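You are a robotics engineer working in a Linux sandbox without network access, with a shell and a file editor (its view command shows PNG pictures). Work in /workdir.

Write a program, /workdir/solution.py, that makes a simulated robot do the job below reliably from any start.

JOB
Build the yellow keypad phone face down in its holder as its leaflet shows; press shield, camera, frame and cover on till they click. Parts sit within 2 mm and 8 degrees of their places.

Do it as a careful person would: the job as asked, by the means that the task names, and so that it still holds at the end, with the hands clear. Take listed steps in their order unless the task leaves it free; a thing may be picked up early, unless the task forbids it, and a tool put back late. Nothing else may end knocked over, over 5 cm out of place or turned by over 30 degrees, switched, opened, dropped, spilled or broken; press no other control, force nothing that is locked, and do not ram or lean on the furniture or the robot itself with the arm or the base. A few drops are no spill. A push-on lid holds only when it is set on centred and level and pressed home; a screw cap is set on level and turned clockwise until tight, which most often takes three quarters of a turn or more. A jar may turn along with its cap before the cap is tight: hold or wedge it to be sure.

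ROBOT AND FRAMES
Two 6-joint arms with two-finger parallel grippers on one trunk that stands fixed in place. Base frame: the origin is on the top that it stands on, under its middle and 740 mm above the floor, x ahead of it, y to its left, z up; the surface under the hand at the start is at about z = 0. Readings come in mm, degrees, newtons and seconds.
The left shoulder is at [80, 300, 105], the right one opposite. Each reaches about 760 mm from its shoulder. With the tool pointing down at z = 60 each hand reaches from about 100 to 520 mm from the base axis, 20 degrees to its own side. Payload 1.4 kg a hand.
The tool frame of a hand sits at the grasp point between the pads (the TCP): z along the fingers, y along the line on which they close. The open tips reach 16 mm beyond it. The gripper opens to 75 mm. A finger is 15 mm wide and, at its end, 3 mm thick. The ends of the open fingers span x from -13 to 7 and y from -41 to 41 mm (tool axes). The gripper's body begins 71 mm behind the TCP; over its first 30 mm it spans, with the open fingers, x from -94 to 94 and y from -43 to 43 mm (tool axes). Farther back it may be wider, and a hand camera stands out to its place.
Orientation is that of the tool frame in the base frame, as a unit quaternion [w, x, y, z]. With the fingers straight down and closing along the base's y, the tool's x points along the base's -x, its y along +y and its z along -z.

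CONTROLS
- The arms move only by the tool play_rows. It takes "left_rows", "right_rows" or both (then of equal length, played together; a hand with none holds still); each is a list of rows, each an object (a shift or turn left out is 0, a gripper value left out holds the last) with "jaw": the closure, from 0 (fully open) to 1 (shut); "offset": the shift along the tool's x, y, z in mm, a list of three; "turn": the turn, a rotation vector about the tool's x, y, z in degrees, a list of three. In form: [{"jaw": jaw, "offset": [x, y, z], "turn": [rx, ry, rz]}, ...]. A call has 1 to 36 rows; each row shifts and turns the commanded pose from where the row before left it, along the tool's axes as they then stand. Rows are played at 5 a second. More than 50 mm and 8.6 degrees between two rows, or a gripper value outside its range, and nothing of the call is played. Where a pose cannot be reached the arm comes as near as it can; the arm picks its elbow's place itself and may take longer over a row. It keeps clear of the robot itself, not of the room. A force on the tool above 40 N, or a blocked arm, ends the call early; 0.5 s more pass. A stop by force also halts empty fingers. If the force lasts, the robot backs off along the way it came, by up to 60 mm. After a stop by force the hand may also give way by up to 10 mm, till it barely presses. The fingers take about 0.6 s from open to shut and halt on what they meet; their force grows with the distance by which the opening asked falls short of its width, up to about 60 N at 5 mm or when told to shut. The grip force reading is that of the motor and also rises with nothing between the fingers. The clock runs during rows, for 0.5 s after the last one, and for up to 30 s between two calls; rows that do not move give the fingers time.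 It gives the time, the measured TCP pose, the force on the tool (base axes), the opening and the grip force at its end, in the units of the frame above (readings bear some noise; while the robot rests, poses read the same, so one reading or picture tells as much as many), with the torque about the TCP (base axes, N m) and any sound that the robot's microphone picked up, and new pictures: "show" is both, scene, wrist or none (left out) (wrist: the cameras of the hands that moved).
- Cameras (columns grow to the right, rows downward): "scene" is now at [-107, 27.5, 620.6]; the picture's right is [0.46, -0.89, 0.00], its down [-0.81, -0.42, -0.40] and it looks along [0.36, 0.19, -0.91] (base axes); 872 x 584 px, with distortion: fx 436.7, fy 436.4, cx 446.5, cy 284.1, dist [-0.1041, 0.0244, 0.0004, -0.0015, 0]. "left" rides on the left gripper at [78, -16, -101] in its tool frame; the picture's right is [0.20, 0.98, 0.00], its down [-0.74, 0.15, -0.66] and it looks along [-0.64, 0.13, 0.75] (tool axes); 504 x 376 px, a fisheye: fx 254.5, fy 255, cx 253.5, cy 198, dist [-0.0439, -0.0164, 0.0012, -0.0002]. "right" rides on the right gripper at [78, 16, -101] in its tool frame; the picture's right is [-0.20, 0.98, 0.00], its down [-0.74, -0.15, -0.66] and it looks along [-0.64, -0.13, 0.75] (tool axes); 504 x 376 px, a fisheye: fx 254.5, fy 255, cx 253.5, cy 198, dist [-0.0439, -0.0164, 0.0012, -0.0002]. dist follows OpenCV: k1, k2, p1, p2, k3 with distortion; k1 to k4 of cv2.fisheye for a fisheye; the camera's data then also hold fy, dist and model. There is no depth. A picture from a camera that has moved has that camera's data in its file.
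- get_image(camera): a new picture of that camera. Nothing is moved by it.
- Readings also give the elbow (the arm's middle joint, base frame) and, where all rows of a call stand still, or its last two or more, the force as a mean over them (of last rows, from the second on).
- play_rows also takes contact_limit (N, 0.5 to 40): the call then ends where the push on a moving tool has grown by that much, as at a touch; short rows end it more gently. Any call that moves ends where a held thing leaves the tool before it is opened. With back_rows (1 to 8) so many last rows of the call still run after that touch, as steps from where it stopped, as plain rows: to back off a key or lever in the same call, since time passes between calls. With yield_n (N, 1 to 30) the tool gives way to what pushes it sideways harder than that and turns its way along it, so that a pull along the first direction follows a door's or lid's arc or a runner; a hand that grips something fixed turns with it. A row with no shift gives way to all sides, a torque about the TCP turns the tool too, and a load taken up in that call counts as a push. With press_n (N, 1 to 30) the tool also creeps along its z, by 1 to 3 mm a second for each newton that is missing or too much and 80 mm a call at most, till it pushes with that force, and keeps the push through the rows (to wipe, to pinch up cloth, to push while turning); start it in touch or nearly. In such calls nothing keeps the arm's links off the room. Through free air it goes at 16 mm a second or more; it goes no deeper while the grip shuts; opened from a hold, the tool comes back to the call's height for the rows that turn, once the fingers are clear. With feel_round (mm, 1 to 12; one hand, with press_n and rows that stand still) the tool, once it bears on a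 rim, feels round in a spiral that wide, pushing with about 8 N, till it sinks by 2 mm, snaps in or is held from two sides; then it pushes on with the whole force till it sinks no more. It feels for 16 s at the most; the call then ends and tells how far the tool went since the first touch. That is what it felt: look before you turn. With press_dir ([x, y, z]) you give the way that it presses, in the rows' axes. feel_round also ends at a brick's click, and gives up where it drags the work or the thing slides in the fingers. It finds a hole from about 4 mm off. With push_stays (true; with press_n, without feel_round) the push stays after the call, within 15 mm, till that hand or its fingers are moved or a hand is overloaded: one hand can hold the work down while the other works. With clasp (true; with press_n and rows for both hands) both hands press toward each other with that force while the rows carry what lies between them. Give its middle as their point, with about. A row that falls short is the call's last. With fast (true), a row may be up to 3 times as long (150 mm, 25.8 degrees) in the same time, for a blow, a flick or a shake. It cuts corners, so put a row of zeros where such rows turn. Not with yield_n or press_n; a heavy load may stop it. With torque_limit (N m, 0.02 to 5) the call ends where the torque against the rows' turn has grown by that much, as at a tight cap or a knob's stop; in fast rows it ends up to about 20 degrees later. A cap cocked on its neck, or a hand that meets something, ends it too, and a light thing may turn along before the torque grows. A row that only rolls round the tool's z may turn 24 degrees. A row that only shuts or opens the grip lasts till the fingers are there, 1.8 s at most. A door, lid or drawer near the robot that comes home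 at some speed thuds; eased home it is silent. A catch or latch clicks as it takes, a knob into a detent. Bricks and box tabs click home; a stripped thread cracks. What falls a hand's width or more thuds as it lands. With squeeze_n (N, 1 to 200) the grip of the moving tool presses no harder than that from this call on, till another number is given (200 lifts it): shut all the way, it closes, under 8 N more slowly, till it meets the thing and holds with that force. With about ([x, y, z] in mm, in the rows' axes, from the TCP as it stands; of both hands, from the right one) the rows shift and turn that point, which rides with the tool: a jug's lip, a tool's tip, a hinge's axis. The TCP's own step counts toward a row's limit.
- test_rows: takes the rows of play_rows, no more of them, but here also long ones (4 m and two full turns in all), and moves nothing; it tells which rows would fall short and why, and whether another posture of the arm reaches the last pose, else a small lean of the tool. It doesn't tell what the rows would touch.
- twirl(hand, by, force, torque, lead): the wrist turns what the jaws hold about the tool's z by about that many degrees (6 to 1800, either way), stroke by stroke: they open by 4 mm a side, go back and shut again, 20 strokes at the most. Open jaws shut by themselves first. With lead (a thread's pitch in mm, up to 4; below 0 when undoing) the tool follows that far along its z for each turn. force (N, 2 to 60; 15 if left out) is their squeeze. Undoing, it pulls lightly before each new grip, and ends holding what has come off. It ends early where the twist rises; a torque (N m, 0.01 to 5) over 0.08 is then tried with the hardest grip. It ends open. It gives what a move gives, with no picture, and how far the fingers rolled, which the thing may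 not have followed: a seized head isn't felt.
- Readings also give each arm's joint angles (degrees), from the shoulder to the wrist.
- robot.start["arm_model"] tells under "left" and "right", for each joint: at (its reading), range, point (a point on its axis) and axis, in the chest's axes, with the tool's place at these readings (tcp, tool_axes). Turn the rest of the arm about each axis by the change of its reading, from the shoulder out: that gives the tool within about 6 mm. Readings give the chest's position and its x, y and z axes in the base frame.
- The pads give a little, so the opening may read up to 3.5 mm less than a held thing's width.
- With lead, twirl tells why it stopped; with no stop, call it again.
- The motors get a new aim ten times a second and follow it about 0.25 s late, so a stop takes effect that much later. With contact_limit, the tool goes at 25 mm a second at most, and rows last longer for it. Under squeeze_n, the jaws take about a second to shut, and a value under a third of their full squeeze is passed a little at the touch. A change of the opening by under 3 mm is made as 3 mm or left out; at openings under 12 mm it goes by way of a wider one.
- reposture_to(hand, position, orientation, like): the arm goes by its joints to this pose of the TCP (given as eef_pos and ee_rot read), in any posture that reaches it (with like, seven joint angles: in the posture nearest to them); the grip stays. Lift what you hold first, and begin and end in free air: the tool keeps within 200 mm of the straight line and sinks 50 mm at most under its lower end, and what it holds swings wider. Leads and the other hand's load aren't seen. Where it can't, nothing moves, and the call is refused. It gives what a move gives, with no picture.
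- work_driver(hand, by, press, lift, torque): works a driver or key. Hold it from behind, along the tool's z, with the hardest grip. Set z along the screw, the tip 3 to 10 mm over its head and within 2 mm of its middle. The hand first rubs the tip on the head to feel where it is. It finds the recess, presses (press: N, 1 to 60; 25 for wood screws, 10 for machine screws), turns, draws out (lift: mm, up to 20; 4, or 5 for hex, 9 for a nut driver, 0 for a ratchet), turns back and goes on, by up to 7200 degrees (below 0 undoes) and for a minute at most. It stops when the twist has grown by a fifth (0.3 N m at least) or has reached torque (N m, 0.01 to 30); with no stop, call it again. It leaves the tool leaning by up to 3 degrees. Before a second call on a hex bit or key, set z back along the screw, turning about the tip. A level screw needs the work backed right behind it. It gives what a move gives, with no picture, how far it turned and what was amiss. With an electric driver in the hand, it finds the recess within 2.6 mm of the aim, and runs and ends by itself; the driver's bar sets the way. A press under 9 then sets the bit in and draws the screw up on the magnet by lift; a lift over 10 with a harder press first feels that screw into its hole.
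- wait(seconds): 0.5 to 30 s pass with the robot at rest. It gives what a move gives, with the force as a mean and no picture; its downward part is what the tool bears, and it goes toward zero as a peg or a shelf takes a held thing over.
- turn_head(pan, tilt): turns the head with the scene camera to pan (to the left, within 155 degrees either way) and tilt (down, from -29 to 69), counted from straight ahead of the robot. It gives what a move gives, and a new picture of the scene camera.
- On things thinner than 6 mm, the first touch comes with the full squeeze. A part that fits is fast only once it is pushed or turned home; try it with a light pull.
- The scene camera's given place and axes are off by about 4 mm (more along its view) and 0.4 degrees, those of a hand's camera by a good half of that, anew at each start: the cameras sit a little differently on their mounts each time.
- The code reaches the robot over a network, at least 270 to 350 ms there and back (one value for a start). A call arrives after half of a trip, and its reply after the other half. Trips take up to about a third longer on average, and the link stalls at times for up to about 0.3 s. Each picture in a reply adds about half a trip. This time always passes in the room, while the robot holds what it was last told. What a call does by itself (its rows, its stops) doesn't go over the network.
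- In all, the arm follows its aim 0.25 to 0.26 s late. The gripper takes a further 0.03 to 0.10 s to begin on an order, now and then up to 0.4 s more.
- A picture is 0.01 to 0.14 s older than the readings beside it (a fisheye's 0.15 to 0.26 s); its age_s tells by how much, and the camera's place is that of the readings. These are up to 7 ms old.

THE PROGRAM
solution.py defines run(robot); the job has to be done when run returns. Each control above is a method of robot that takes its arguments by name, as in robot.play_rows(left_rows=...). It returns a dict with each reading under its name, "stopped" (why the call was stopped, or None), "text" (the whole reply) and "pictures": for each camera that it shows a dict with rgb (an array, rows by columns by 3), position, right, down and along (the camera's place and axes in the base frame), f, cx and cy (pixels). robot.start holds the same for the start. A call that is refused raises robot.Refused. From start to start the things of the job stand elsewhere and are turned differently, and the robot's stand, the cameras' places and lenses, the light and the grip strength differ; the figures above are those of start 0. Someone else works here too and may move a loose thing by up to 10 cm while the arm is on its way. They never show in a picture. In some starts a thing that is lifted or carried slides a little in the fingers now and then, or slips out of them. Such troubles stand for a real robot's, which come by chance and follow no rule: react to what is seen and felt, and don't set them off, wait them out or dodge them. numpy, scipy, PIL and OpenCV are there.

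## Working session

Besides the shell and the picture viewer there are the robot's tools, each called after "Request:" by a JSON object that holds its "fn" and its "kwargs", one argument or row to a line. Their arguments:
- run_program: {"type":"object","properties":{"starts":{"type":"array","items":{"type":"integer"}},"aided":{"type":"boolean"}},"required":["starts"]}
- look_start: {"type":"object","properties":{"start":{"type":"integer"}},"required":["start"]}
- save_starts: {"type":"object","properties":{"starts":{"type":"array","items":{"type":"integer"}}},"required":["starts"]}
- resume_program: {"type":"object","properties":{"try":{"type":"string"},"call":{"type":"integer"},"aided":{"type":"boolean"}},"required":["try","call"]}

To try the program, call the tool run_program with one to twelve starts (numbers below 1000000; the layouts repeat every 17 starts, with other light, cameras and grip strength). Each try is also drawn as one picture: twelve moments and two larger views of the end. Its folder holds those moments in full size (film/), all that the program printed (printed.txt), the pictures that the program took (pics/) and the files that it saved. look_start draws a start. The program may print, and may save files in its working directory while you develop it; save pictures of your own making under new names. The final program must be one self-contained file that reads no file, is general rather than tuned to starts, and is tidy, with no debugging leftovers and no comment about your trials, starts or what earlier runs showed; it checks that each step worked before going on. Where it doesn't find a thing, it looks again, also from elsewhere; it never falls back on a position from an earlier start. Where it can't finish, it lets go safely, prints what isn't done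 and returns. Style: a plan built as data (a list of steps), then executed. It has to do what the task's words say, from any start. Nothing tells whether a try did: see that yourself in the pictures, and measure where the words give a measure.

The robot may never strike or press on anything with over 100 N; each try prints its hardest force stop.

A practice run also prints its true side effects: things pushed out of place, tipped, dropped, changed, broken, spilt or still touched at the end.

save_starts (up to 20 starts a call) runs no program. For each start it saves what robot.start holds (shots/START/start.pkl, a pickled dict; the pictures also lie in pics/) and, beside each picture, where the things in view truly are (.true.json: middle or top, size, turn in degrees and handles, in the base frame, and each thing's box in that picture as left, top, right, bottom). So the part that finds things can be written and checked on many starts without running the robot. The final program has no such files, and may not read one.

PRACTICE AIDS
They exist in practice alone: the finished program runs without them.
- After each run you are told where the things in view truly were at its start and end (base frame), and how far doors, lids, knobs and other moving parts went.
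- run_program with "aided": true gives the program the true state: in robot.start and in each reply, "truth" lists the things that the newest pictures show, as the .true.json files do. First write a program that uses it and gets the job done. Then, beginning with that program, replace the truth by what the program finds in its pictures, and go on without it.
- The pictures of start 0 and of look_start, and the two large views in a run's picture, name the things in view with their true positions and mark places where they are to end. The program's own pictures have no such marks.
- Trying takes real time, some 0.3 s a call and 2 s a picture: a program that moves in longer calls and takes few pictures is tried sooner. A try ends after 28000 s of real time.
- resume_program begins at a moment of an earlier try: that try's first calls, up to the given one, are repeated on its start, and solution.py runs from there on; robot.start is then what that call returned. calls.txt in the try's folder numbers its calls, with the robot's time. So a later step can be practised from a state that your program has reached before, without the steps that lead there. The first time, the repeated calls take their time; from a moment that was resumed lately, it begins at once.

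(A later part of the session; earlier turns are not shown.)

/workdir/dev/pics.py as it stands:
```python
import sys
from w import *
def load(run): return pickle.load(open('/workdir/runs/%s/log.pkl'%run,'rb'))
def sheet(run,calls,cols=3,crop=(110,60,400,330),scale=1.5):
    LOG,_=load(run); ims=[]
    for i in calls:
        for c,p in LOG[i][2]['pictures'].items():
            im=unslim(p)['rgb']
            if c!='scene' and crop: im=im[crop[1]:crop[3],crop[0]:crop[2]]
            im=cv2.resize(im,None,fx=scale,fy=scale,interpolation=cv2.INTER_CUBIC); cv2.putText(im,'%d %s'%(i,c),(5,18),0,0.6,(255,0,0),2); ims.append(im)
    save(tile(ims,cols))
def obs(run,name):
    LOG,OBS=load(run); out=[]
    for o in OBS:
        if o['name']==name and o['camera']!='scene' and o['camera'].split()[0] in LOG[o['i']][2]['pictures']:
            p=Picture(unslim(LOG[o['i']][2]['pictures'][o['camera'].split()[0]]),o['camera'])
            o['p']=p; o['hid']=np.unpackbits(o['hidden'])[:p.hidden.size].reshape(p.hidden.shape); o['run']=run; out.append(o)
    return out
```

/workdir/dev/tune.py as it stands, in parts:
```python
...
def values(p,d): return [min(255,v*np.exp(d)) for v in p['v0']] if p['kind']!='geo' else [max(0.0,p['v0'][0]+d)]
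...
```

```bash
cd /workdir/runs/026_start14; tail -1 lines.txt; grep -v "   see" lines.txt | awk '/===== fit lamp/{f=1} f' | cut -c1-210 | head -90
```

```text
[500] END cpu 449.61 wall in calls 1978.29 all 2440.60
[371] ===== fit lamp
[374]  confirm lamp on its side 0.68 [ 439.45 -346.29   -0.28    1.74   -1.4   151.51] 1.64 3 [[439.0, -347.0, 4.0], [0.0, 8.0], 151.0, 90]
[377]  confirm lamp on its side 0.67 [ 439.46 -346.21    0.46    1.66   -0.86  150.26] 1.38 3 [[439.0, -347.0, 4.0], [0.0, 8.0], 151.0, 90]
[377]  FOUND lamp on its side small rack [ 439.44 -346.19    0.02    0.04   -0.02  150.27] [[439.0, -347.0, 4.0], [0.0, 8.0], 151.0, 90]
[377] right lamp on its side kind (0, 90) hold [ 0.    4.89  4.61  7.85 -7.85 89.75] open 14 clear 3.51 to small rack [ 42.1 -76.   13.    0.    0.    0. ] cost 36.47
[380]   pick err [-0.08 -0.12  0.87 -0.2   0.02  0.  ]
[382]   in hand [-0.09  0.01  0.48 -0.01 -0.34  0.  ] 6.90
[392]  scout [ 284.31 -298.41    0.  ] lamp [('lamp', np.float32(0.26), [294.0, -300.0, 4.0]), ('lamp', 0.24, [291.0, -299.0, 4.0])]
[395]  confirm lamp 0.33 [ 290.28 -299.04   12.74  -24.78  -17.07   80.  ] 27.65 3 [[289.0, -300.0, 15.0], [13.0, 17.0], -95.0, 180]
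[398]  confirm lamp 0.34 [ 288.7  -298.55   13.14    6.96    4.38   83.9 ] 7.50 3 [[289.0, -300.0, 15.0], [13.0, 17.0], -95.0, 180]
[399]  scout [ 224.31 -358.41    0.  ] lamp [('lamp', np.float32(0.56), [325.0, -302.0, 5.0]), ('lamp', 0.27, [295.0, -299.0, 4.0])]
[402]  confirm lamp 0.02 [ 324.53 -299.78   23.7     0.9     0.99   -1.47] 1.34 3 [[289.0, -300.0, 15.0], [13.0, 17.0], -95.0, 180]
[403]  scout [ 344.31 -358.41    0.  ] lamp [('lamp', 0.35, [291.0, -299.0, 4.0]), ('lamp', 0.33, [289.0, -299.0, 4.0])]
[404]  scout [ 344.31 -238.41    0.  ] lamp [('lamp', 0.36, [292.0, -300.0, 4.0]), ('lamp', 0.31, [289.0, -301.0, 4.0])]
[404]  scout [ 344.31 -238.41    0.  ] lamp [('lamp', 0.48, [396.0, -116.0, 29.0]), ('lamp', 0.47, [394.0, -115.0, 32.0])]
[407]  confirm lamp 0.24 [ 398.37 -116.06   26.76  -27.42    1.9     3.94] 27.48 3 [[289.0, -300.0, 15.0], [13.0, 17.0], -95.0, 180]
[408]  scout [ 224.31 -238.41    0.  ] lamp [('side', 0.22, [251.0, -140.0, 2.0]), ('lamp', np.float32(0.17), [297.0, -301.0, 3.0])]
[408]  scout [ 224.31 -238.41    0.  ] lamp [('lamp', 0.12, [397.0, -144.0, 29.0]), ('lamp', np.float32(0.04), [311.0, -145.0, 32.0])]
[411]  confirm lamp on its side 0.23 [ 290.11 -298.61   11.17    2.03   -0.72   85.85] 1.96 3 [[289.0, -300.0, 15.0], [13.0, 17.0], -95.0, 180]
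[414]  confirm lamp 0.29 [ 307.77 -142.73   25.89    0.58    1.95    9.48] 2.03 3 [[289.0, -300.0, 15.0], [13.0, 17.0], -95.0, 180]
[417]  confirm lamp 0.00 [ 296.86 -137.95   34.81  -14.32  -24.16   -1.53] 28.09 3 [[289.0, -300.0, 15.0], [13.0, 17.0], -95.0, 180]
[419]  scout [310.    51.46   0.  ] lamp [('side', np.float32(0.15), [275.0, 93.0, 2.0]), ('lamp', 0.06, [210.0, -33.0, 4.0])]
[420]  scout [160.    51.46   0.  ] lamp [('lamp', 0.11, [208.0, -32.0, 5.0]), ('lamp', 0.09, [207.0, -33.0, 4.0])]
[422]  scout [160.   -98.54   0.  ] lamp [('side', np.float32(0.33), [253.0, -25.0, 3.0]), ('side', 0.15, [248.0, -122.0, 2.0])]
[423]  scout [310.   -98.54   0.  ] lamp [('lamp', np.float32(0.0), [418.0, -111.0, 2.0]), ('lamp', np.float32(0.0), [301.0, -131.0, 2.0])]
[423]  scout [310.   -98.54   0.  ] lamp [('lamp', 0.35, [306.0, -143.0, 30.0]), ('lamp', 0.35, [395.0, -115.0, 30.0])]
[424]  scout [460.   -98.54   0.  ] lamp [('side', 0.17, [570.0, -72.0, 4.0]), ('lamp', 0.14, [430.0, -129.0, 1.0])]
[424]  scout [460.   -98.54   0.  ] lamp [('lamp', 0.39, [398.0, -113.0, 26.0]), ('lamp', 0.29, [402.0, -148.0, 29.0])]
[425]  scout [ 460.   -248.54    0.  ] lamp [('lamp', 0.31, [551.0, -305.0, 5.0]), ('side', 0.04, [479.0, -316.0, 5.0])]
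[425]  scout [ 460.   -248.54    0.  ] lamp [('lamp', 0.48, [398.0, -115.0, 28.0]), ('lamp', 0.37, [397.0, -119.0, 32.0])]
[428]  confirm lamp 0.22 [ 398.85 -113.84   25.     -4.14   -1.77  -88.47] 4.07 3 [[289.0, -300.0, 15.0], [13.0, 17.0], -95.0, 180]
[429]  scout [ 310.   -248.54    0.  ] lamp [('lamp', 0.36, [290.0, -301.0, 5.0]), ('lamp', 0.33, [293.0, -300.0, 4.0])]
[429]  scout [ 310.   -248.54    0.  ] lamp [('lamp', 0.43, [293.0, -134.0, 29.0]), ('lamp', 0.39, [290.0, -134.0, 31.0])]
[430]  scout [ 160.   -248.54    0.  ] lamp [('side', 0.24, [248.0, -141.0, 3.0]), ('side', 0.07, [238.0, -190.0, 1.0])]
[431]  scout [ 160.   -398.54    0.  ] lamp [('side', 0.12, [250.0, -297.0, 3.0]), ('lamp', 0.05, [232.0, -452.0, 4.0])]
[432]  scout [ 310.   -398.54    0.  ] lamp [('lamp', 0.33, [292.0, -298.0, 5.0]), ('lamp', 0.28, [293.0, -298.0, 4.0])]
[433]  scout [ 460.   -398.54    0.  ] lamp [('lamp', 0.33, [550.0, -297.0, 5.0]), ('lamp', np.float32(0.0), [445.0, -311.0, 2.0])]
[435]  scout [460.    51.46   0.  ] lamp [('lamp', 0.08, [540.0, -24.0, 4.0]), ('lamp', 0.06, [546.0, -29.0, 1.0])]
[439]  confirm lamp 0.35 [ 304.8  -141.89   25.32   24.93   17.15   64.93] 28.62 3 [[289.0, -300.0, 15.0], [13.0, 17.0], -95.0, 180]
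[442]  confirm lamp 0.32 [ 304.17 -141.8    26.23   27.67   18.45   63.22] 31.54 3 [[289.0, -300.0, 15.0], [13.0, 17.0], -95.0, 180]
[445]  confirm lamp 0.33 [ 288.06 -298.2    13.32    9.68   19.29   -5.16] 21.57 3 [[289.0, -300.0, 15.0], [13.0, 17.0], -95.0, 180]
[448]  confirm lamp 0.36 [ 288.68 -298.63   13.12    9.23    4.11   84.89] 9.20 3 [[289.0, -300.0, 15.0], [13.0, 17.0], -95.0, 180]
[451]  confirm lamp 0.37 [ 304.84 -143.61   24.94    3.78   30.58   54.29] 29.64 3 [[289.0, -300.0, 15.0], [13.0, 17.0], -95.0, 180]
[454]  confirm lamp 0.36 [ 304.37 -141.57   26.1    28.47   12.71   62.19] 29.63 3 [[289.0, -300.0, 15.0], [13.0, 17.0], -95.0, 180]
[455]  scout [ 150.   -173.58    0.  ] lamp [('side', 0.23, [247.0, -125.0, 3.0]), ('side', 0.21, [247.0, -138.0, 2.0])]
[456]  scout [ 240.   -173.58    0.  ] lamp [('lamp', np.float32(0.0), [309.0, -123.0, 2.0]), ('lamp', np.float32(0.0), [304.0, -141.0, 2.0])]
[456]  scout [ 240.   -173.58    0.  ] lamp [('lamp', 0.36, [291.0, -133.0, 30.0]), ('lamp', 0.24, [288.0, -134.0, 32.0])]
[457]  scout [ 380.   -173.58    0.  ] lamp [('lamp', np.float32(0.0), [293.0, -125.0, 2.0]), ('lamp', np.float32(0.0), [411.0, -105.0, 2.0])]
[457]  scout [ 380.   -173.58    0.  ] lamp [('lamp', 0.41, [397.0, -114.0, 28.0]), ('lamp', 0.2, [295.0, -133.0, 29.0])]
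[458]  scout [ 460.   -173.58    0.  ] lamp [('side', 0.13, [556.0, -173.0, 2.0]), ('lamp', np.float32(0.0), [411.0, -143.0, 2.0])]
[458]  scout [ 460.   -173.58    0.  ] lamp [('lamp', 0.37, [398.0, -114.0, 27.0]), ('side', 0.35, [378.0, -115.0, 31.0])]
[459]  scout [ 460.   -323.58    0.  ] lamp [('lamp', 0.32, [550.0, -301.0, 4.0]), ('lamp', np.float32(0.01), [446.0, -313.0, 2.0])]
[460]  scout [ 380.   -323.58    0.  ] lamp [('lamp', np.float32(0.39), [290.0, -300.0, 5.0]), ('lamp', 0.37, [289.0, -301.0, 4.0])]
[461]  scout [ 240.   -323.58    0.  ] lamp [('lamp', np.float32(0.21), [295.0, -298.0, 4.0]), ('lamp', np.float32(0.17), [295.0, -299.0, 1.0])]
[462]  scout [ 150.   -323.58    0.  ] lamp [('side', 0.16, [249.0, -393.0, 1.0]), ('side', 0.11, [238.0, -400.0, 3.0])]
[463]  scout [ 150.   -448.58    0.  ] lamp [('lamp', np.float32(0.64), [251.0, -469.0, 5.0]), ('lamp', np.float32(0.36), [248.0, -471.0, 3.0])]
[466]  confirm lamp 0.00 [ 246.02 -465.66    9.69  -13.78  -20.14    0.49] 24.40 3 [[289.0, -300.0, 15.0], [13.0, 17.0], -95.0, 180]
[467]  scout [ 240.   -448.58    0.  ] lamp [('side', 0.24, [233.0, -398.0, 2.0]), ('side', 0.14, [318.0, -472.0, 1.0])]
[468]  scout [ 380.   -448.58    0.  ] lamp [('side', 0.14, [341.0, -498.0, 3.0]), ('side', 0.08, [310.0, -506.0, 2.0])]
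[469]  scout [ 460.   -448.58    0.  ] lamp [('side', 0.2, [570.0, -536.0, 2.0]), ('side', 0.18, [547.0, -537.0, 2.0])]
[470]  scout [460.   -23.58   0.  ] lamp [('lamp', 0.17, [432.0, -129.0, 2.0]), ('lamp', 0.1, [550.0, -86.0, 4.0])]
[470]  scout [460.   -23.58   0.  ] lamp [('side', 0.58, [378.0, -113.0, 30.0]), ('lamp', 0.31, [395.0, -110.0, 28.0])]
[473]  confirm lamp 0.20 [ 395.68 -117.61   30.65  -17.37   25.02   -3.89] 30.45 3 [[289.0, -300.0, 15.0], [13.0, 17.0], -95.0, 180]
[474]  scout [380.   -23.58   0.  ] lamp [('lamp', np.float32(0.0), [413.0, -115.0, 2.0]), ('lamp', np.float32(0.0), [386.0, -116.0, 2.0])]
[474]  scout [380.   -23.58   0.  ] lamp [('lamp', 0.44, [396.0, -111.0, 30.0]), ('lamp', 0.43, [394.0, -111.0, 30.0])]
[475]  scout [240.   -23.58   0.  ] lamp [('lamp', 0.24, [257.0, -129.0, 3.0]), ('side', 0.24, [250.0, -120.0, 3.0])]
[475]  scout [240.   -23.58   0.  ] lamp [('lamp', 0.4, [395.0, -111.0, 30.0]), ('lamp', 0.36, [396.0, -113.0, 29.0])]
[476]  scout [150.   -23.58   0.  ] lamp [('lamp', 0.21, [260.0, -129.0, 4.0]), ('side', 0.07, [255.0, -26.0, 3.0])]
[478]  scout [150.   126.42   0.  ] lamp [('side', np.float32(0.04), [219.0, 172.0, 3.0]), ('lamp', np.float32(0.01), [229.0, 213.0, 3.0])]
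[479]  scout [240.   126.42   0.  ] lamp [('lamp', np.float32(0.0), [265.0, 155.0, 5.0]), ('lamp', np.float32(0.0), [313.0, 189.0, 2.0])]
[480]  scout [380.   126.42   0.  ] lamp [('lamp', np.float32(0.0), [304.0, 190.0, 2.0]), ('lamp', np.float32(0.0), [302.0, 174.0, 2.0])]
[481]  scout [460.   126.42   0.  ] lamp [('lamp', 0.05, [543.0, 25.0, 4.0]), ('lamp', 0.03, [562.0, 46.0, 2.0])]
[482]  scout [460.   276.42   0.  ] lamp [('side', 0.1, [349.0, 381.0, 6.0]), ('lamp', 0.0, [484.0, 302.0, 4.0])]
[483]  scout [380.   276.42   0.  ] lamp [('side', 0.29, [284.0, 377.0, 2.0]), ('lamp', 0.03, [336.0, 268.0, 3.0])]
[484]  scout [240.   276.42   0.  ] lamp [('lamp', 0.01, [336.0, 302.0, 1.0]), ('lamp', np.float32(0.0), [327.0, 256.0, 2.0])]
[485]  scout [150.   276.42   0.  ] lamp [('lamp', 0.04, [243.0, 308.0, 5.0]), ('lamp', np.float32(-0.0), [234.0, 311.0, 1.0])]
[489]  confirm lamp 0.18 [ 398.16 -112.05   25.24   27.02    6.13   17.93] 27.60 3 [[289.0, -300.0, 15.0], [13.0, 17.0], -95.0, 180]
[492]  confirm lamp on its side 0.31 [ 286.91 -298.48   10.94    2.98    0.2    83.85] 2.72 3 [[289.0, -300.0, 15.0], [13.0, 17.0], -95.0, 180]
[495]  confirm lamp 0.38 [ 288.68 -298.79   13.18    1.38    9.03   -3.96] 9.13 3 [[289.0, -300.0, 15.0], [13.0, 17.0], -95.0, 180]
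[498]  confirm lamp 0.00 [ 290.86 -133.44   29.62   -0.28    0.27  -90.06] 0.35 3 [[289.0, -300.0, 15.0], [13.0, 17.0], -95.0, 180]
[498] TROUBLE None
[500] END cpu 449.61 wall in calls 1978.29 all 2440.60
```

```bash
cd /workdir/dev; cat look.py; python look.py 026_start14 "[372,373,374,375,376,377,378,379,380,382,385,387,388,390,391,396]" "(439,-347,4)"; cp ../tmp/a.png ../tmp/b.png; python look.py 026_start0 "[282,283,291,313,314]+list(range(10,16))" "(457,-27,8)"; grep -n "scout\|stock" ../runs/026_start0/lines.txt | grep -v display | head -30 | cut -c1-200
```

```text
from pics import *
def around(run,calls,point,size=110,scale=2.8,cols=5):
    LOG,OBS=load(run); ims=[]
    for i in calls:
        for cam,p in LOG[i][2]['pictures'].items():
            P=Picture(unslim(p),cam); u=P.project(carry(inv(P.read),point)); im=unslim(p)['rgb']
            if 20<u[0]<im.shape[1]-20 and 20<u[1]<im.shape[0]-20:
                im=cv2.resize(cv2.getRectSubPix(im,(size,size),tuple(map(float,u))),None,fx=scale,fy=scale,interpolation=cv2.INTER_CUBIC); cv2.putText(im,'%d %s'%(i,cam),(5,18),0,0.6,(255,0,0),2); ims.append(im)
    save(tile(ims[:15],cols))
if __name__=='__main__': around(sys.argv[1],eval(sys.argv[2]),eval(sys.argv[3]),*map(eval,sys.argv[4:]))
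5:[7] ===== take_stock
18:[9] stock {'shell': 0.82, 'board': 0.68, 'frame': 0.77, 'cover': 0.82}
224:[96]  scout [160.   199.17   0.  ] shield [('ield', 0.1, [178.0, 173.0, 3.0]), ('ield', 0.07, [175.0, 155.0, 4.0])]
225:[96]  scout [160.   199.17   0.  ] lamp [('lamp', 0.27, [261.0, 169.0, 1.0]), ('lamp', 0.11, [141.0, 179.0, 2.0])]
445:[183]  scout [310.   199.17   0.  ] shield [('ield', 0.73, [421.0, 240.0, 8.0]), ('ield', 0.73, [420.0, 240.0, 9.0])]
446:[183]  scout [310.   199.17   0.  ] shield [('ield', 0.32, [403.0, 238.0, 28.0]), ('ield', 0.27, [396.0, 237.0, 36.0])]
447:[183]  scout [310.   199.17   0.  ] lamp [('lamp', np.float32(0.0), [397.0, 182.0, 2.0]), ('lamp', np.float32(0.0), [420.0, 182.0, 2.0])]
448:[183]  scout [310.   199.17   0.  ] lamp [('lamp', 0.34, [398.0, 184.0, 28.0]), ('lamp', 0.14, [376.0, 184.0, 27.0])]
566:[230]  scout [407.78 -29.96   0.  ] motor [('otor', 0.82, [412.0, -34.0, 3.0]), ('otor', 0.79, [413.0, -31.0, 4.0])]
567:[230]  scout [407.78 -29.96   0.  ] lamp [('lamp', np.float32(0.06), [372.0, -31.0, 1.0]), ('lamp', np.float32(0.0), [492.0, -21.0, 2.0])]
721:[281]  scout [460.   199.17   0.  ] lamp [('side', 0.34, [438.0, 168.0, 2.0]), ('lamp', 0.16, [435.0, 170.0, 2.0])]
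722:[281]  scout [460.   199.17   0.  ] lamp [('side', 0.23, [404.0, 154.0, 30.0]), ('lamp', 0.2, [405.0, 151.0, 28.0])]
725:[282]  scout [460.    49.17   0.  ] lamp [('lamp', 0.16, [571.0, 60.0, 5.0]), ('side', np.float32(0.15), [408.0, -32.0, 3.0])]
726:[282]  scout [460.    49.17   0.  ] lamp [('lamp', 0.39, [400.0, 183.0, 27.0]), ('lamp', 0.29, [405.0, 148.0, 29.0])]
730:[283]  scout [310.    49.17   0.  ] lamp [('side', 0.05, [370.0, -37.0, 4.0]), ('lamp', 0.05, [232.0, -58.0, 2.0])]
731:[283]  scout [310.    49.17   0.  ] lamp [('lamp', 0.46, [397.0, 183.0, 30.0]), ('lamp', 0.46, [397.0, 180.0, 32.0])]
745:[287]  scout [160.    49.17   0.  ] lamp [('side', 0.16, [229.0, 65.0, 2.0]), ('side', 0.08, [258.0, -42.0, 4.0])]
749:[289]  scout [ 160.   -100.83    0.  ] lamp [('side', 0.2, [253.0, -106.0, 2.0]), ('side', 0.11, [250.0, -153.0, 2.0])]
753:[290]  scout [ 310.   -100.83    0.  ] lamp [('side', 0.42, [290.0, -45.0, 2.0]), ('side', 0.14, [377.0, -192.0, 5.0])]
756:[291]  scout [ 460.   -100.83    0.  ] lamp [('side', 0.02, [566.0, 2.0, 1.0]), ('lamp', np.float32(0.0), [459.0, -20.0, 1.0])]
760:[293]  scout [460.   349.17   0.  ] lamp [('side', 0.24, [534.0, 421.0, 1.0]), ('lamp', 0.21, [553.0, 276.0, 4.0])]
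764:[294]  scout [310.   349.17   0.  ] lamp [('side', np.float32(0.13), [215.0, 396.0, 3.0]), ('side', np.float32(0.08), [213.0, 398.0, 1.0])]
768:[295]  scout [160.   349.17   0.  ] lamp [('lamp', 0.06, [263.0, 274.0, 1.0]), ('lamp', 0.04, [260.0, 427.0, 2.0])]
772:[296]  scout [160.   199.17   0.  ] lamp [('lamp', 0.14, [260.0, 168.0, -1.0]), ('side', 0.13, [248.0, 163.0, 2.0])]
776:[297]  scout [310.   199.17   0.  ] lamp [('lamp', np.float32(0.0), [420.0, 181.0, 2.0]), ('lamp', np.float32(0.0), [297.0, 141.0, 2.0])]
777:[297]  scout [310.   199.17   0.  ] lamp [('lamp', 0.38, [393.0, 186.0, 31.0]), ('lamp', 0.38, [397.0, 184.0, 28.0])]
811:[309]  scout [150.   123.45   0.  ] lamp [('side', 0.1, [249.0, 162.0, 2.0]), ('side', 0.09, [249.0, 168.0, 2.0])]
815:[310]  scout [240.   123.45   0.  ] lamp [('side', 0.15, [230.0, 220.0, 2.0]), ('lamp', np.float32(0.0), [309.0, 166.0, 2.0])]
816:[310]  scout [240.   123.45   0.  ] lamp [('lamp', 0.4, [292.0, 165.0, 29.0]), ('lamp', 0.35, [290.0, 166.0, 31.0])]
820:[311]  scout [380.   123.45   0.  ] lamp [('lamp', np.float32(0.0), [412.0, 188.0, 2.0]), ('lamp', np.float32(0.0), [417.0, 149.0, 2.0])]
```

View /workdir/tmp/b.png

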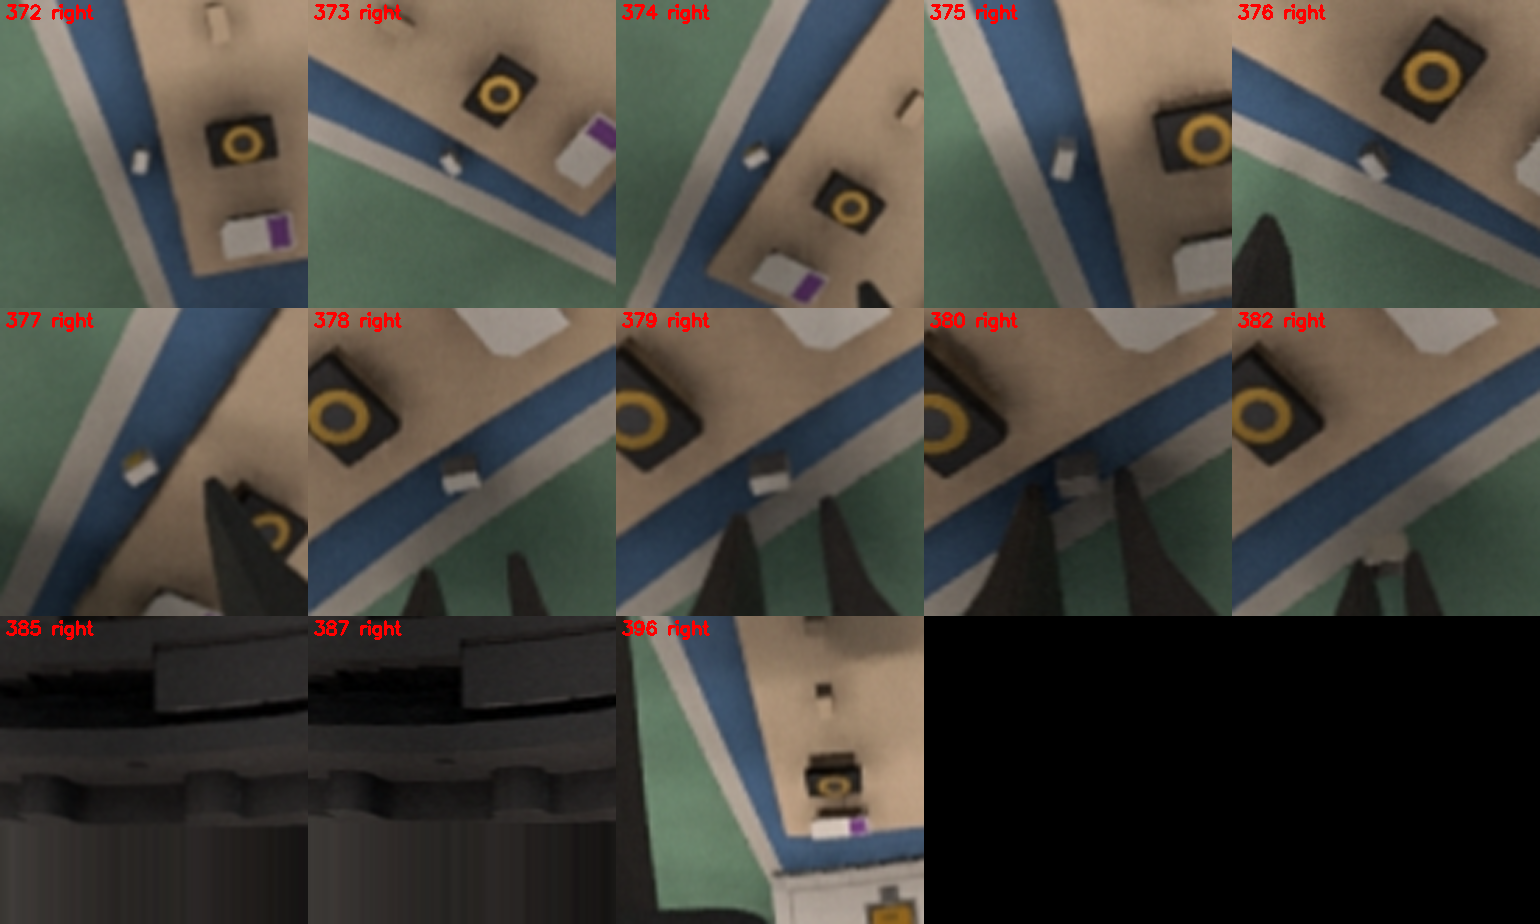

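View /workdir/tmp/a.png

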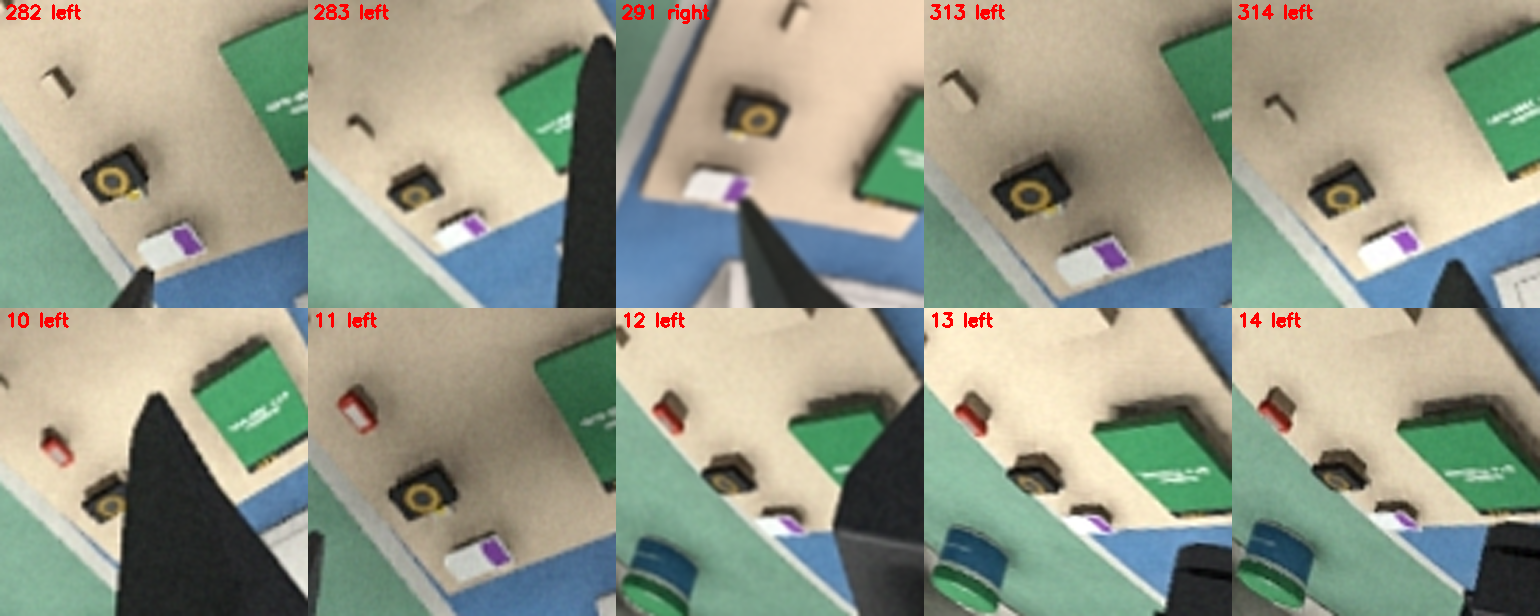

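```bash
cd /workdir/runs; for r in 026_start0 026_start1 026_start8 026_start14; do echo "== $r $(tail -1 $r/lines.txt)"; grep -v "   see" $r/lines.txt | grep -E "TROUBLE|FOUND|RESULT|PRESSED" | sed 's/  */ /g' | cut -c1-175; done
```

```text
== 026_start0 [348] END cpu 321.32 wall in calls 1347.87 all 1682.85
[19] TROUBLE None
[38] RESULT shell [-0.4 -0.42 0.47 -0. 0.17 -0. ] misfit 0.41 3 [[345.0, 170.0, 27.0], [22.0, 31.0], -90.0, 0]
[58] RESULT earpiece [ 0.06 -0.05 0.03 -4.3 -0.01 0.22] misfit 0.04 3 [[401.0, 170.0, 25.0], [24.0, 27.0], -90.0, 0]
[75] RESULT keypad [-0.48 -0.26 0.67 -0.02 1.92 0.07] misfit 1.49 3 [[312.0, 171.0, 25.0], [22.0, 29.0], -90.0, 2]
[95] RESULT keypad [ 0.02 -0.1 0.08 -0.17 0.18 0.35] misfit 0.23 3 [[313.0, 170.0, 25.0], [22.0, 27.0], -90.0, 0]
[105] FOUND display None [163.55 164.02 -0.03 -0. 0. -85.12] [[162.0, 165.0, 2.0], [0.0, 4.0], -85.0, 0]
[123] RESULT display [ 0.18 -0.08 0.15 -0. -0.22 0.17] misfit 0.25 3 [[366.0, 170.0, 25.0], [24.0, 27.0], -90.0, 0]
[126] RESULT shell [-0.17 -0.35 0.27 -0.05 -0.14 -0.01] misfit 0.28 3 [[345.0, 170.0, 27.0], [22.0, 31.0], -90.0, 0]
[126] RESULT earpiece [ 0.05 0.24 0.12 3.56 -2.12 -0.4 ] misfit 0.43 3 [[401.0, 170.0, 25.0], [24.0, 27.0], -90.0, 0]
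[126] RESULT keypad [-0.06 -0.02 -0.1 0.23 -0.18 0.4 ] misfit 0.04 3 [[313.0, 170.0, 25.0], [22.0, 27.0], -90.0, 0]
[126] RESULT display [ 0.14 -0.07 0.06 -0.01 0.04 0.11] misfit 0.09 3 [[366.0, 170.0, 25.0], [24.0, 27.0], -90.0, 0]
[158] RESULT board [-0.12 -0.16 -0.03 -0.16 0.01 0.07] misfit 0.11 3 [[345.0, 170.0, 29.0], [28.0, 31.0], -90.0, 0]
[174] RESULT camera [0.02 0.27 1.33 1.14 0.51 1.27] misfit 0.21 3 [[398.0, 169.0, 32.0], [30.0, 34.0], -90.0, 0]
[182] PRESSED camera True
[189] FOUND shield None [427.42 241.34 0. 0. -0.04 173.9 ] [[425.0, 242.0, 2.0], [0.0, 4.0], -6.0, 0]
[212] RESULT shield [ 0.15 0.2 1.27 0.56 -0.15 -0.3 ] misfit 0.11 3 [[378.0, 163.0, 32.0], [30.0, 34.0], -91.0, 0]
[220] PRESSED shield True
[227] TROUBLE the fingers did not close on the motor
[236] FOUND motor small rack [406.77 -28.89 13.13 0.07 -0.14 99.51] [[404.0, -28.0, 16.0], [13.0, 18.0], -82.0, 0]
[280] RESULT motor [-0.18 -0.08 -0.06 1.4 1.01 0.6 ] misfit 0.05 3 [[379.0, 185.0, 31.0], [29.0, 34.0], -90.0, 0]
[346] TROUBLE None
== 026_start1 [534] END cpu 354.59 wall in calls 1870.42 all 2239.43
[47] RESULT shell [ 0.03 -0.19 0.25 0.03 0.12 -0.02] misfit 0.25 3 [[345.0, -30.0, 27.0], [22.0, 31.0], -90.0, 0]
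[69] RESULT earpiece [ 0.22 -0.11 -0.05 -1.83 -1.27 -0.49] misfit 0.06 3 [[401.0, -30.0, 25.0], [24.0, 27.0], -90.0, 0]
[92] RESULT keypad [-0.04 0.13 0.04 -0.33 -0.42 -0.17] misfit 0.33 3 [[313.0, -30.0, 25.0], [22.0, 27.0], -90.0, 0]
[101] FOUND display holder [ 453.82 -31.4 4.01 -13.51 -4.51 -139.53] [[455.0, -30.0, 6.0], [0.0, 12.0], -140.0, 12]
[121] RESULT display [ 0.14 -0.39 0.11 0.36 -0.05 -0.17] misfit 0.30 3 [[366.0, -30.0, 25.0], [24.0, 27.0], -90.0, 0]
[124] RESULT shell [ 0.06 -0.12 -0.27 -0.09 -0.18 -0.14] misfit -0.07 3 [[345.0, -30.0, 27.0], [22.0, 31.0], -90.0, 0]
[124] RESULT earpiece [-0.09 0.4 0.21 9.22 0.9 0.55] misfit 0.38 3 [[400.0, -30.0, 25.0], [24.0, 27.0], -90.0, 0]
[124] RESULT keypad [ 0.02 0.11 -0.08 0.13 0.1 -0.13] misfit -0.01 3 [[313.0, -30.0, 25.0], [22.0, 27.0], -90.0, 0]
[124] RESULT display [ 0.06 -0.44 0.26 0.25 -0.15 -0.01] misfit 0.46 3 [[366.0, -30.0, 25.0], [24.0, 27.0], -90.0, 0]
[148] RESULT board [ 0.02 0.11 -0.24 -0.28 0.01 0.02] misfit 0.04 3 [[345.0, -30.0, 29.0], [28.0, 31.0], -90.0, 0]
[201] RESULT camera [-0.38 -0.45 1.24 -1.34 0.33 0.92] misfit 0.13 3 [[397.0, -30.0, 32.0], [30.0, 34.0], -90.0, 0]
[208] PRESSED camera True
[214] FOUND shield None [229.45 26.04 0.02 -0.02 0.01 140.98] [[230.0, 27.0, 2.0], [0.0, 4.0], 141.0, 0]
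[231] RESULT shield [-0.02 0.22 1.3 -1.49 -0.14 -0.47] misfit 0.20 3 [[378.0, -36.0, 32.0], [30.0, 34.0], 90.0, 0]
[240] PRESSED shield True
[258] RESULT motor [ 0.6 -0.19 0.33 0.43 -1.35 0.63] misfit 0.61 3 [[378.0, -15.0, 31.0], [29.0, 34.0], -90.0, 0]
[266] FOUND lamp small rack [ 348.74 -212.78 7.12 -14.47 -17.45 77.11] [[347.0, -212.0, 8.0], [6.0, 10.0], -12.0, 0]
[361] RESULT lamp [-0.45 -0.05 0.29 -0.84 1.6 -1.45] misfit 0.53 3 [[398.0, -15.0, 31.0], [29.0, 33.0], -1.0, 0]
[411] RESULT sim [-0.2 -0.16 -0.15 1.46 1.08 -0.21] misfit 0.15 3 [[335.0, -30.0, 29.0], [29.0, 30.0], -90.0, 0]
[429] RESULT speaker [ 0.12 -0.03 0.11 0.53 -0.56 1.5 ] misfit 0.32 3 [[293.0, -32.0, 31.0], [29.0, 34.0], 90.0, 0]
[432] RESULT motor [ 0.36 -0.32 0.3 0.34 -0.17 0.54] misfit 0.55 3 [[378.0, -15.0, 31.0], [29.0, 34.0], -90.0, 0]
[432] RESULT lamp [-0.37 0.61 0.4 3.04 3.03 -1.2 ] misfit 0.71 3 [[398.0, -15.0, 31.0], [29.0, 33.0], -1.0, 0]
[432] RESULT sim [ 0.05 -0.15 -0.09 0.53 0.84 -0.26] misfit 0.10 3 [[335.0, -30.0, 29.0], [29.0, 30.0], -90.0, 0]
[432] RESULT speaker [-0.03 0.07 0.12 1.48 0.01 2.09] misfit 0.32 3 [[293.0, -32.0, 31.0], [29.0, 34.0], 90.0, 0]
[456] RESULT frame [ 0.16 0.03 1.39 -0.12 0.15 -0.05] misfit 0.30 3 [[345.0, -31.0, 32.0], [27.0, 37.0], -91.0, 0]
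[467] PRESSED frame True
[486] RESULT battery [-0.02 -0.05 0.19 0.07 0.38 0.41] misfit 0.36 3 [[336.0, -30.0, 34.0], [31.0, 36.0], -90.0, 0]
[520] RESULT cover [-0.21 0.22 1.08 0.09 0.27 -0. ] misfit 0.05 3 [[345.0, -30.0, 36.0], [32.0, 40.0], -91.0, 0]
[529] PRESSED cover True
[532] RESULT shell [ 0.27 -0.54 0.23 -0.13 -0.15 -0.58] misfit 0.33 3 [[345.0, -30.0, 27.0], [22.0, 31.0], -90.0, 0]
[532] TROUBLE None
== 026_start8 [547] END cpu 375.75 wall in calls 1956.02 all 2346.10
[30] TROUBLE None
[59] RESULT shell [ 0.03 -0.28 0.31 -0.15 -0.57 -0.22] misfit 0.53 3 [[345.0, -130.0, 27.0], [22.0, 31.0], -90.0, 0]
[90] RESULT earpiece [-0.08 -0.19 0.19 -0.54 -0.05 -0.51] misfit 0.34 3 [[401.0, -130.0, 25.0], [24.0, 27.0], -90.0, 0]
[105] RESULT keypad [ 0.26 -0.13 0.01 -0.04 -0.45 0.28] misfit 0.20 3 [[313.0, -130.0, 25.0], [22.0, 27.0], -90.0, 0]
[115] FOUND display small rack [ 374. -263.15 12.35 5.26 -12.8 116.04] [[374.0, -263.0, 14.0], [6.0, 23.0], 117.0, 11]
[149] RESULT display [ 0.19 -0.47 0.08 0.02 -0.07 0.04] misfit 0.13 3 [[366.0, -130.0, 25.0], [24.0, 27.0], -90.0, 0]
[152] RESULT shell [ 0.01 -0.14 -0.01 -0.15 -0.15 -0.12] misfit 0.15 3 [[345.0, -130.0, 27.0], [22.0, 31.0], -90.0, 0]
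[152] RESULT earpiece [ 0.01 -0.03 0.21 4.15 -0.14 0.23] misfit 0.36 3 [[400.0, -130.0, 25.0], [24.0, 27.0], -90.0, 0]
[152] RESULT keypad [ 0.16 0.09 -0.06 0.23 -0.26 0.21] misfit 0.11 3 [[313.0, -130.0, 25.0], [22.0, 27.0], -90.0, 0]
[152] RESULT display [ 0.18 -0.4 0.26 0.11 0.1 -0.06] misfit 0.38 3 [[366.0, -130.0, 25.0], [24.0, 27.0], -90.0, 0]
[180] RESULT board [ 0.62 -0.19 -0.14 -0.18 -0.23 -0.05] misfit 0.12 3 [[345.0, -130.0, 29.0], [28.0, 31.0], -90.0, 0]
[206] RESULT camera [-0.38 -0.32 1.5 -1.87 2.24 -2.94] misfit 0.38 3 [[398.0, -131.0, 32.0], [30.0, 34.0], 0.0, 0]
[215] PRESSED camera True
[226] FOUND shield small rack [ 470.58 -355.59 9.96 6.69 45.85 -172.03] [[471.0, -355.0, 11.0], [4.0, 18.0], 1.0, 30]
[233] TROUBLE the fingers do not get round the shield
[242] FOUND shield small rack [ 470.65 -355.51 10.02 6.3 46.13 -171.87] [[471.0, -355.0, 11.0], [4.0, 18.0], 1.0, 30]
[250] TROUBLE the fingers do not get round the shield
[259] FOUND shield small rack [ 470.74 -355.62 10.24 29.92 -4.99 1.88] [[471.0, -355.0, 11.0], [4.0, 18.0], 1.0, 30]
[266] TROUBLE the fingers do not get round the shield
[275] FOUND shield small rack [ 470.64 -357.11 9.63 7.29 43.51 -171.12] [[471.0, -356.0, 10.0], [3.0, 18.0], 2.0, 30]
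[294] RESULT shield [-0.18 -0.27 1.09 -0.09 0.54 -0.12] misfit -0.01 3 [[378.0, -137.0, 32.0], [30.0, 34.0], 90.0, 0]
[302] PRESSED shield True
[321] RESULT motor [ 0.49 -0.52 0.37 -0.94 -2.26 -0.28] misfit 0.72 3 [[378.0, -115.0, 31.0], [29.0, 34.0], -91.0, 0]
[327] FOUND lamp None [ 489.46 -120.82 0.01 -0.01 -0.02 58.26] [[489.0, -120.0, 2.0], [0.0, 4.0], -32.0, 0]
[371] RESULT lamp [-0. -0. 0.24 -3.34 -0.08 -0.41] misfit 0.43 3 [[399.0, -113.0, 31.0], [29.0, 33.0], 0.0, 0]
[387] RESULT sim [ 0.09 -0.13 -0.18 1.32 1.38 0.58] misfit 0.16 3 [[335.0, -129.0, 29.0], [29.0, 30.0], -90.0, 0]
[408] RESULT speaker [-0.26 0.27 0.21 1.66 -0.08 0.7 ] misfit 0.51 3 [[293.0, -132.0, 31.0], [29.0, 34.0], 90.0, 0]
[411] RESULT motor [-0.16 -0.7 0.51 -0.23 4.33 1.56] misfit 0.88 3 [[378.0, -114.0, 31.0], [29.0, 34.0], -90.0, 0]
[411] RESULT lamp [-0.37 0.18 0.34 -1.97 2.23 -1.09] misfit 0.61 3 [[398.0, -114.0, 31.0], [29.0, 33.0], 0.0, 0]
[411] RESULT sim [ 0.02 -0.1 -0.03 1.36 0.4 0.21] misfit 0.16 3 [[335.0, -130.0, 29.0], [29.0, 30.0], -89.0, 0]
[411] RESULT speaker [-0.2 0.24 0.11 1.06 -0.48 1.49] misfit 0.37 3 [[293.0, -132.0, 31.0], [29.0, 34.0], 90.0, 0]
[448] RESULT frame [ 0.31 -0.13 1.49 -0.1 -0.22 0.02] misfit 0.36 3 [[345.0, -130.0, 32.0], [27.0, 37.0], -90.0, 0]
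[458] PRESSED frame True
[477] RESULT battery [ 0.37 -0.17 0.02 -0.01 -0.01 -0.06] misfit 0.03 3 [[336.0, -130.0, 34.0], [31.0, 36.0], -90.0, 0]
[534] RESULT cover [-0.19 -0.2 1.4 0.11 0.1 -0.04] misfit 0.19 3 [[345.0, -130.0, 36.0], [32.0, 40.0], -90.0, 0]
[542] PRESSED cover True
[545] RESULT shell [ 0.09 -0.11 0.37 0.09 0.05 0.08] misfit 0.36 3 [[345.0, -130.0, 27.0], [22.0, 31.0], -90.0, 0]
[545] TROUBLE None
== 026_start14 [500] END cpu 449.61 wall in calls 1978.29 all 2440.60
[23] TROUBLE None
[50] RESULT shell [ 0.29 -0.11 0.43 -0.06 -0.38 -0.1 ] misfit 0.48 3 [[345.0, -130.0, 27.0], [22.0, 31.0], -90.0, 0]
[71] RESULT earpiece [-0.01 -0.03 0.03 -2.67 0.99 -0.19] misfit 0.16 3 [[401.0, -130.0, 25.0], [24.0, 27.0], -90.0, 0]
[86] RESULT keypad [ 0.22 -0.21 0.13 -0.16 -0.56 -0.28] misfit 0.41 3 [[313.0, -130.0, 25.0], [22.0, 27.0], -90.0, 0]
[103] FOUND display None [407.92 35.09 0.01 -0. -0. -97.91] [[407.0, 33.0, 2.0], [0.0, 4.0], -98.0, 0]
[109] TROUBLE the left arm stopped short: stopped in row 21 (left hand): the held thing left the tool; the commanded pose is now the measured one
[117] FOUND display housing rack [262.22 33.9 14.08 8.06 -0.12 141.82] [[261.0, 32.0, 15.0], [10.0, 21.0], 142.0, 6]
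[146] RESULT display [ 0.22 -0.37 0.27 0.19 -0.15 -0.27] misfit 0.44 3 [[365.0, -130.0, 25.0], [24.0, 27.0], -90.0, 0]
[149] RESULT shell [ 0.19 -0.22 0.16 -0.05 -0.09 -0.01] misfit 0.19 3 [[345.0, -130.0, 27.0], [22.0, 31.0], -90.0, 0]
[149] RESULT earpiece [ 0.19 -0.06 0.24 2.67 -2.84 -1.99] misfit 0.73 3 [[400.0, -130.0, 25.0], [24.0, 27.0], -90.0, 0]
[149] RESULT keypad [ 0.17 0.05 0.01 0.25 -0.28 -0.29] misfit 0.21 3 [[313.0, -130.0, 25.0], [22.0, 27.0], -90.0, 0]
[149] RESULT display [ 0.13 -0.22 0.1 0.23 -0.06 -0.18] misfit 0.23 3 [[365.0, -130.0, 25.0], [24.0, 27.0], -90.0, 0]
[172] RESULT board [-0.09 0.53 0.03 -0.13 -0.69 0.03] misfit 0.32 3 [[345.0, -130.0, 29.0], [28.0, 31.0], -90.0, 0]
[179] TROUBLE the right arm stopped short: stopped in row 5 (right hand): the held thing left the tool; the commanded pose is now the measured one
[187] FOUND camera small rack [ 351.48 -280.43 6.76 -19.29 0.21 27.28] [[351.0, -281.0, 8.0], [6.0, 10.0], -150.0, 180]
[204] RESULT camera [-0.39 -0.54 0.26 -1.89 0.52 -1.23] misfit -0.08 3 [[398.0, -130.0, 31.0], [29.0, 33.0], 90.0, 180]
[224] PRESSED camera False
[243] RESULT camera [ 0.01 0.13 0.24 -1.68 -1.95 -1.79] misfit -0.28 3 [[398.0, -129.0, 31.0], [29.0, 33.0], -180.0, 180]
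[263] PRESSED camera False
[270] TROUBLE the right arm stopped short: stopped in row 6 (right hand): the held thing left the tool; the commanded pose is now the measured one
[278] FOUND camera holder [ 392.31 -115.64 31.09 -13.45 -22.05 -0.83] [[391.0, -117.0, 33.0], [29.0, 37.0], -92.0, 23]
[305] RESULT camera [-0.23 -0.92 1.13 -7.68 -4.12 -4.82] misfit 0.08 3 [[398.0, -130.0, 32.0], [30.0, 34.0], 180.0, 0]
[314] PRESSED camera True
[320] FOUND shield None [ 416.45 -376.28 -0. -0. 0. 151.14] [[416.0, -377.0, 2.0], [0.0, 4.0], -29.0, 0]
[336] RESULT shield [ 0.13 -0.56 1.32 0.07 0.86 0.61] misfit 0.21 3 [[378.0, -138.0, 32.0], [30.0, 34.0], 91.0, 0]
[347] PRESSED shield True
[371] RESULT motor [ 0.29 -0.42 0.4 -0.39 1.32 0.68] misfit 0.73 3 [[378.0, -115.0, 31.0], [29.0, 34.0], -90.0, 0]
[377] FOUND lamp on its side small rack [ 439.44 -346.19 0.02 0.04 -0.02 150.27] [[439.0, -347.0, 4.0], [0.0, 8.0], 151.0, 90]
[498] TROUBLE None
```

```bash
cd /workdir/dev; cat > slips.py <<'E'
import pickle,glob,sys
for f in sorted(glob.glob('/workdir/runs/0[12]*/log.pkl')):
    if f.split('/')[3]<sys.argv[1]: continue
    try: L=pickle.load(open(f,'rb'))[0]; L[0][2]
    except Exception as e: continue
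    for i,(n,k,o) in enumerate(L):
        if o.get('stopped') and 'left the tool' in o['stopped']:
            side='left' if 'left hand' in o['stopped'] else 'right'; p=o[side+'_eef_pos']; before={}
            for j in range(i): before.update({t['name']:t for t in L[j][2].get('truth') or []})
            q=L[i-1][2][side+'_eef_pos']
            c=[t for t in before.values() if 'rack' not in t['name']]
            if not c: continue
            last=max(j for j in range(i) if L[j][2].get('truth')); q=L[last][2][side+'_eef_pos']
            name=min(c,key=lambda t:sum((a-b)**2 for a,b in zip(t['centre'],(q[0],q[1],q[2]-16))))['name']
            after=next((t for j in range(i+1,min(len(L),i+40)) for t in L[j][2].get('truth') or [] if t['name']==name),None)
            print(f.split('/')[3],i,name,'tcp',[round(x) for x in p],'rows',len(k.get(side+'_rows')),o['stopped'][8:17],'->',after and (after['centre'],after['tilt']))
E
python slips.py 012
```

```text
015_start9 52 blue earpiece tcp [360, -36, 77] rows 16 in row 10 -> None
017_start0 298 sim card tcp [484, -36, 40] rows 2 in row 2  -> ([483.0, -25.0, 13.0], 0)
017_start12 36 front shell tcp [340, -122, 70] rows 10 in row 6  -> ([318.0, -77.0, 18.0], 31)
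017_start9 116 circuit board tcp [342, -46, 53] rows 5 in row 5  -> ([345.0, -30.0, 29.0], 0)
020_start0 553 sim card tcp [484, -37, 52] rows 5 in row 3  -> ([483.0, -25.0, 13.0], 0)
020_start14 152 circuit board tcp [320, -39, 69] rows 13 in row 7  -> ([289.0, 22.0, 11.0], 9)
020_start14 288 vibration motor tcp [382, -114, 51] rows 9 in row 5  -> ([379.0, -114.0, 32.0], 7)
020_start2 52 blue earpiece tcp [312, 37, 72] rows 12 in row 4  -> ([254.0, -4.0, 15.0], 0)
020_start8 404 shield can tcp [278, -308, 51] rows 6 in row 4  -> ([266.0, -308.0, 12.0], 152)
026_start14 109 display module tcp [256, 35, 71] rows 36 in row 21 -> ([261.0, 32.0, 15.0], 6)
026_start14 179 square camera tcp [348, -271, 73] rows 19 in row 5  -> ([351.0, -281.0, 8.0], 180)
026_start14 270 square camera tcp [395, -130, 69] rows 6 in row 6  -> ([391.0, -117.0, 33.0], 23)
```

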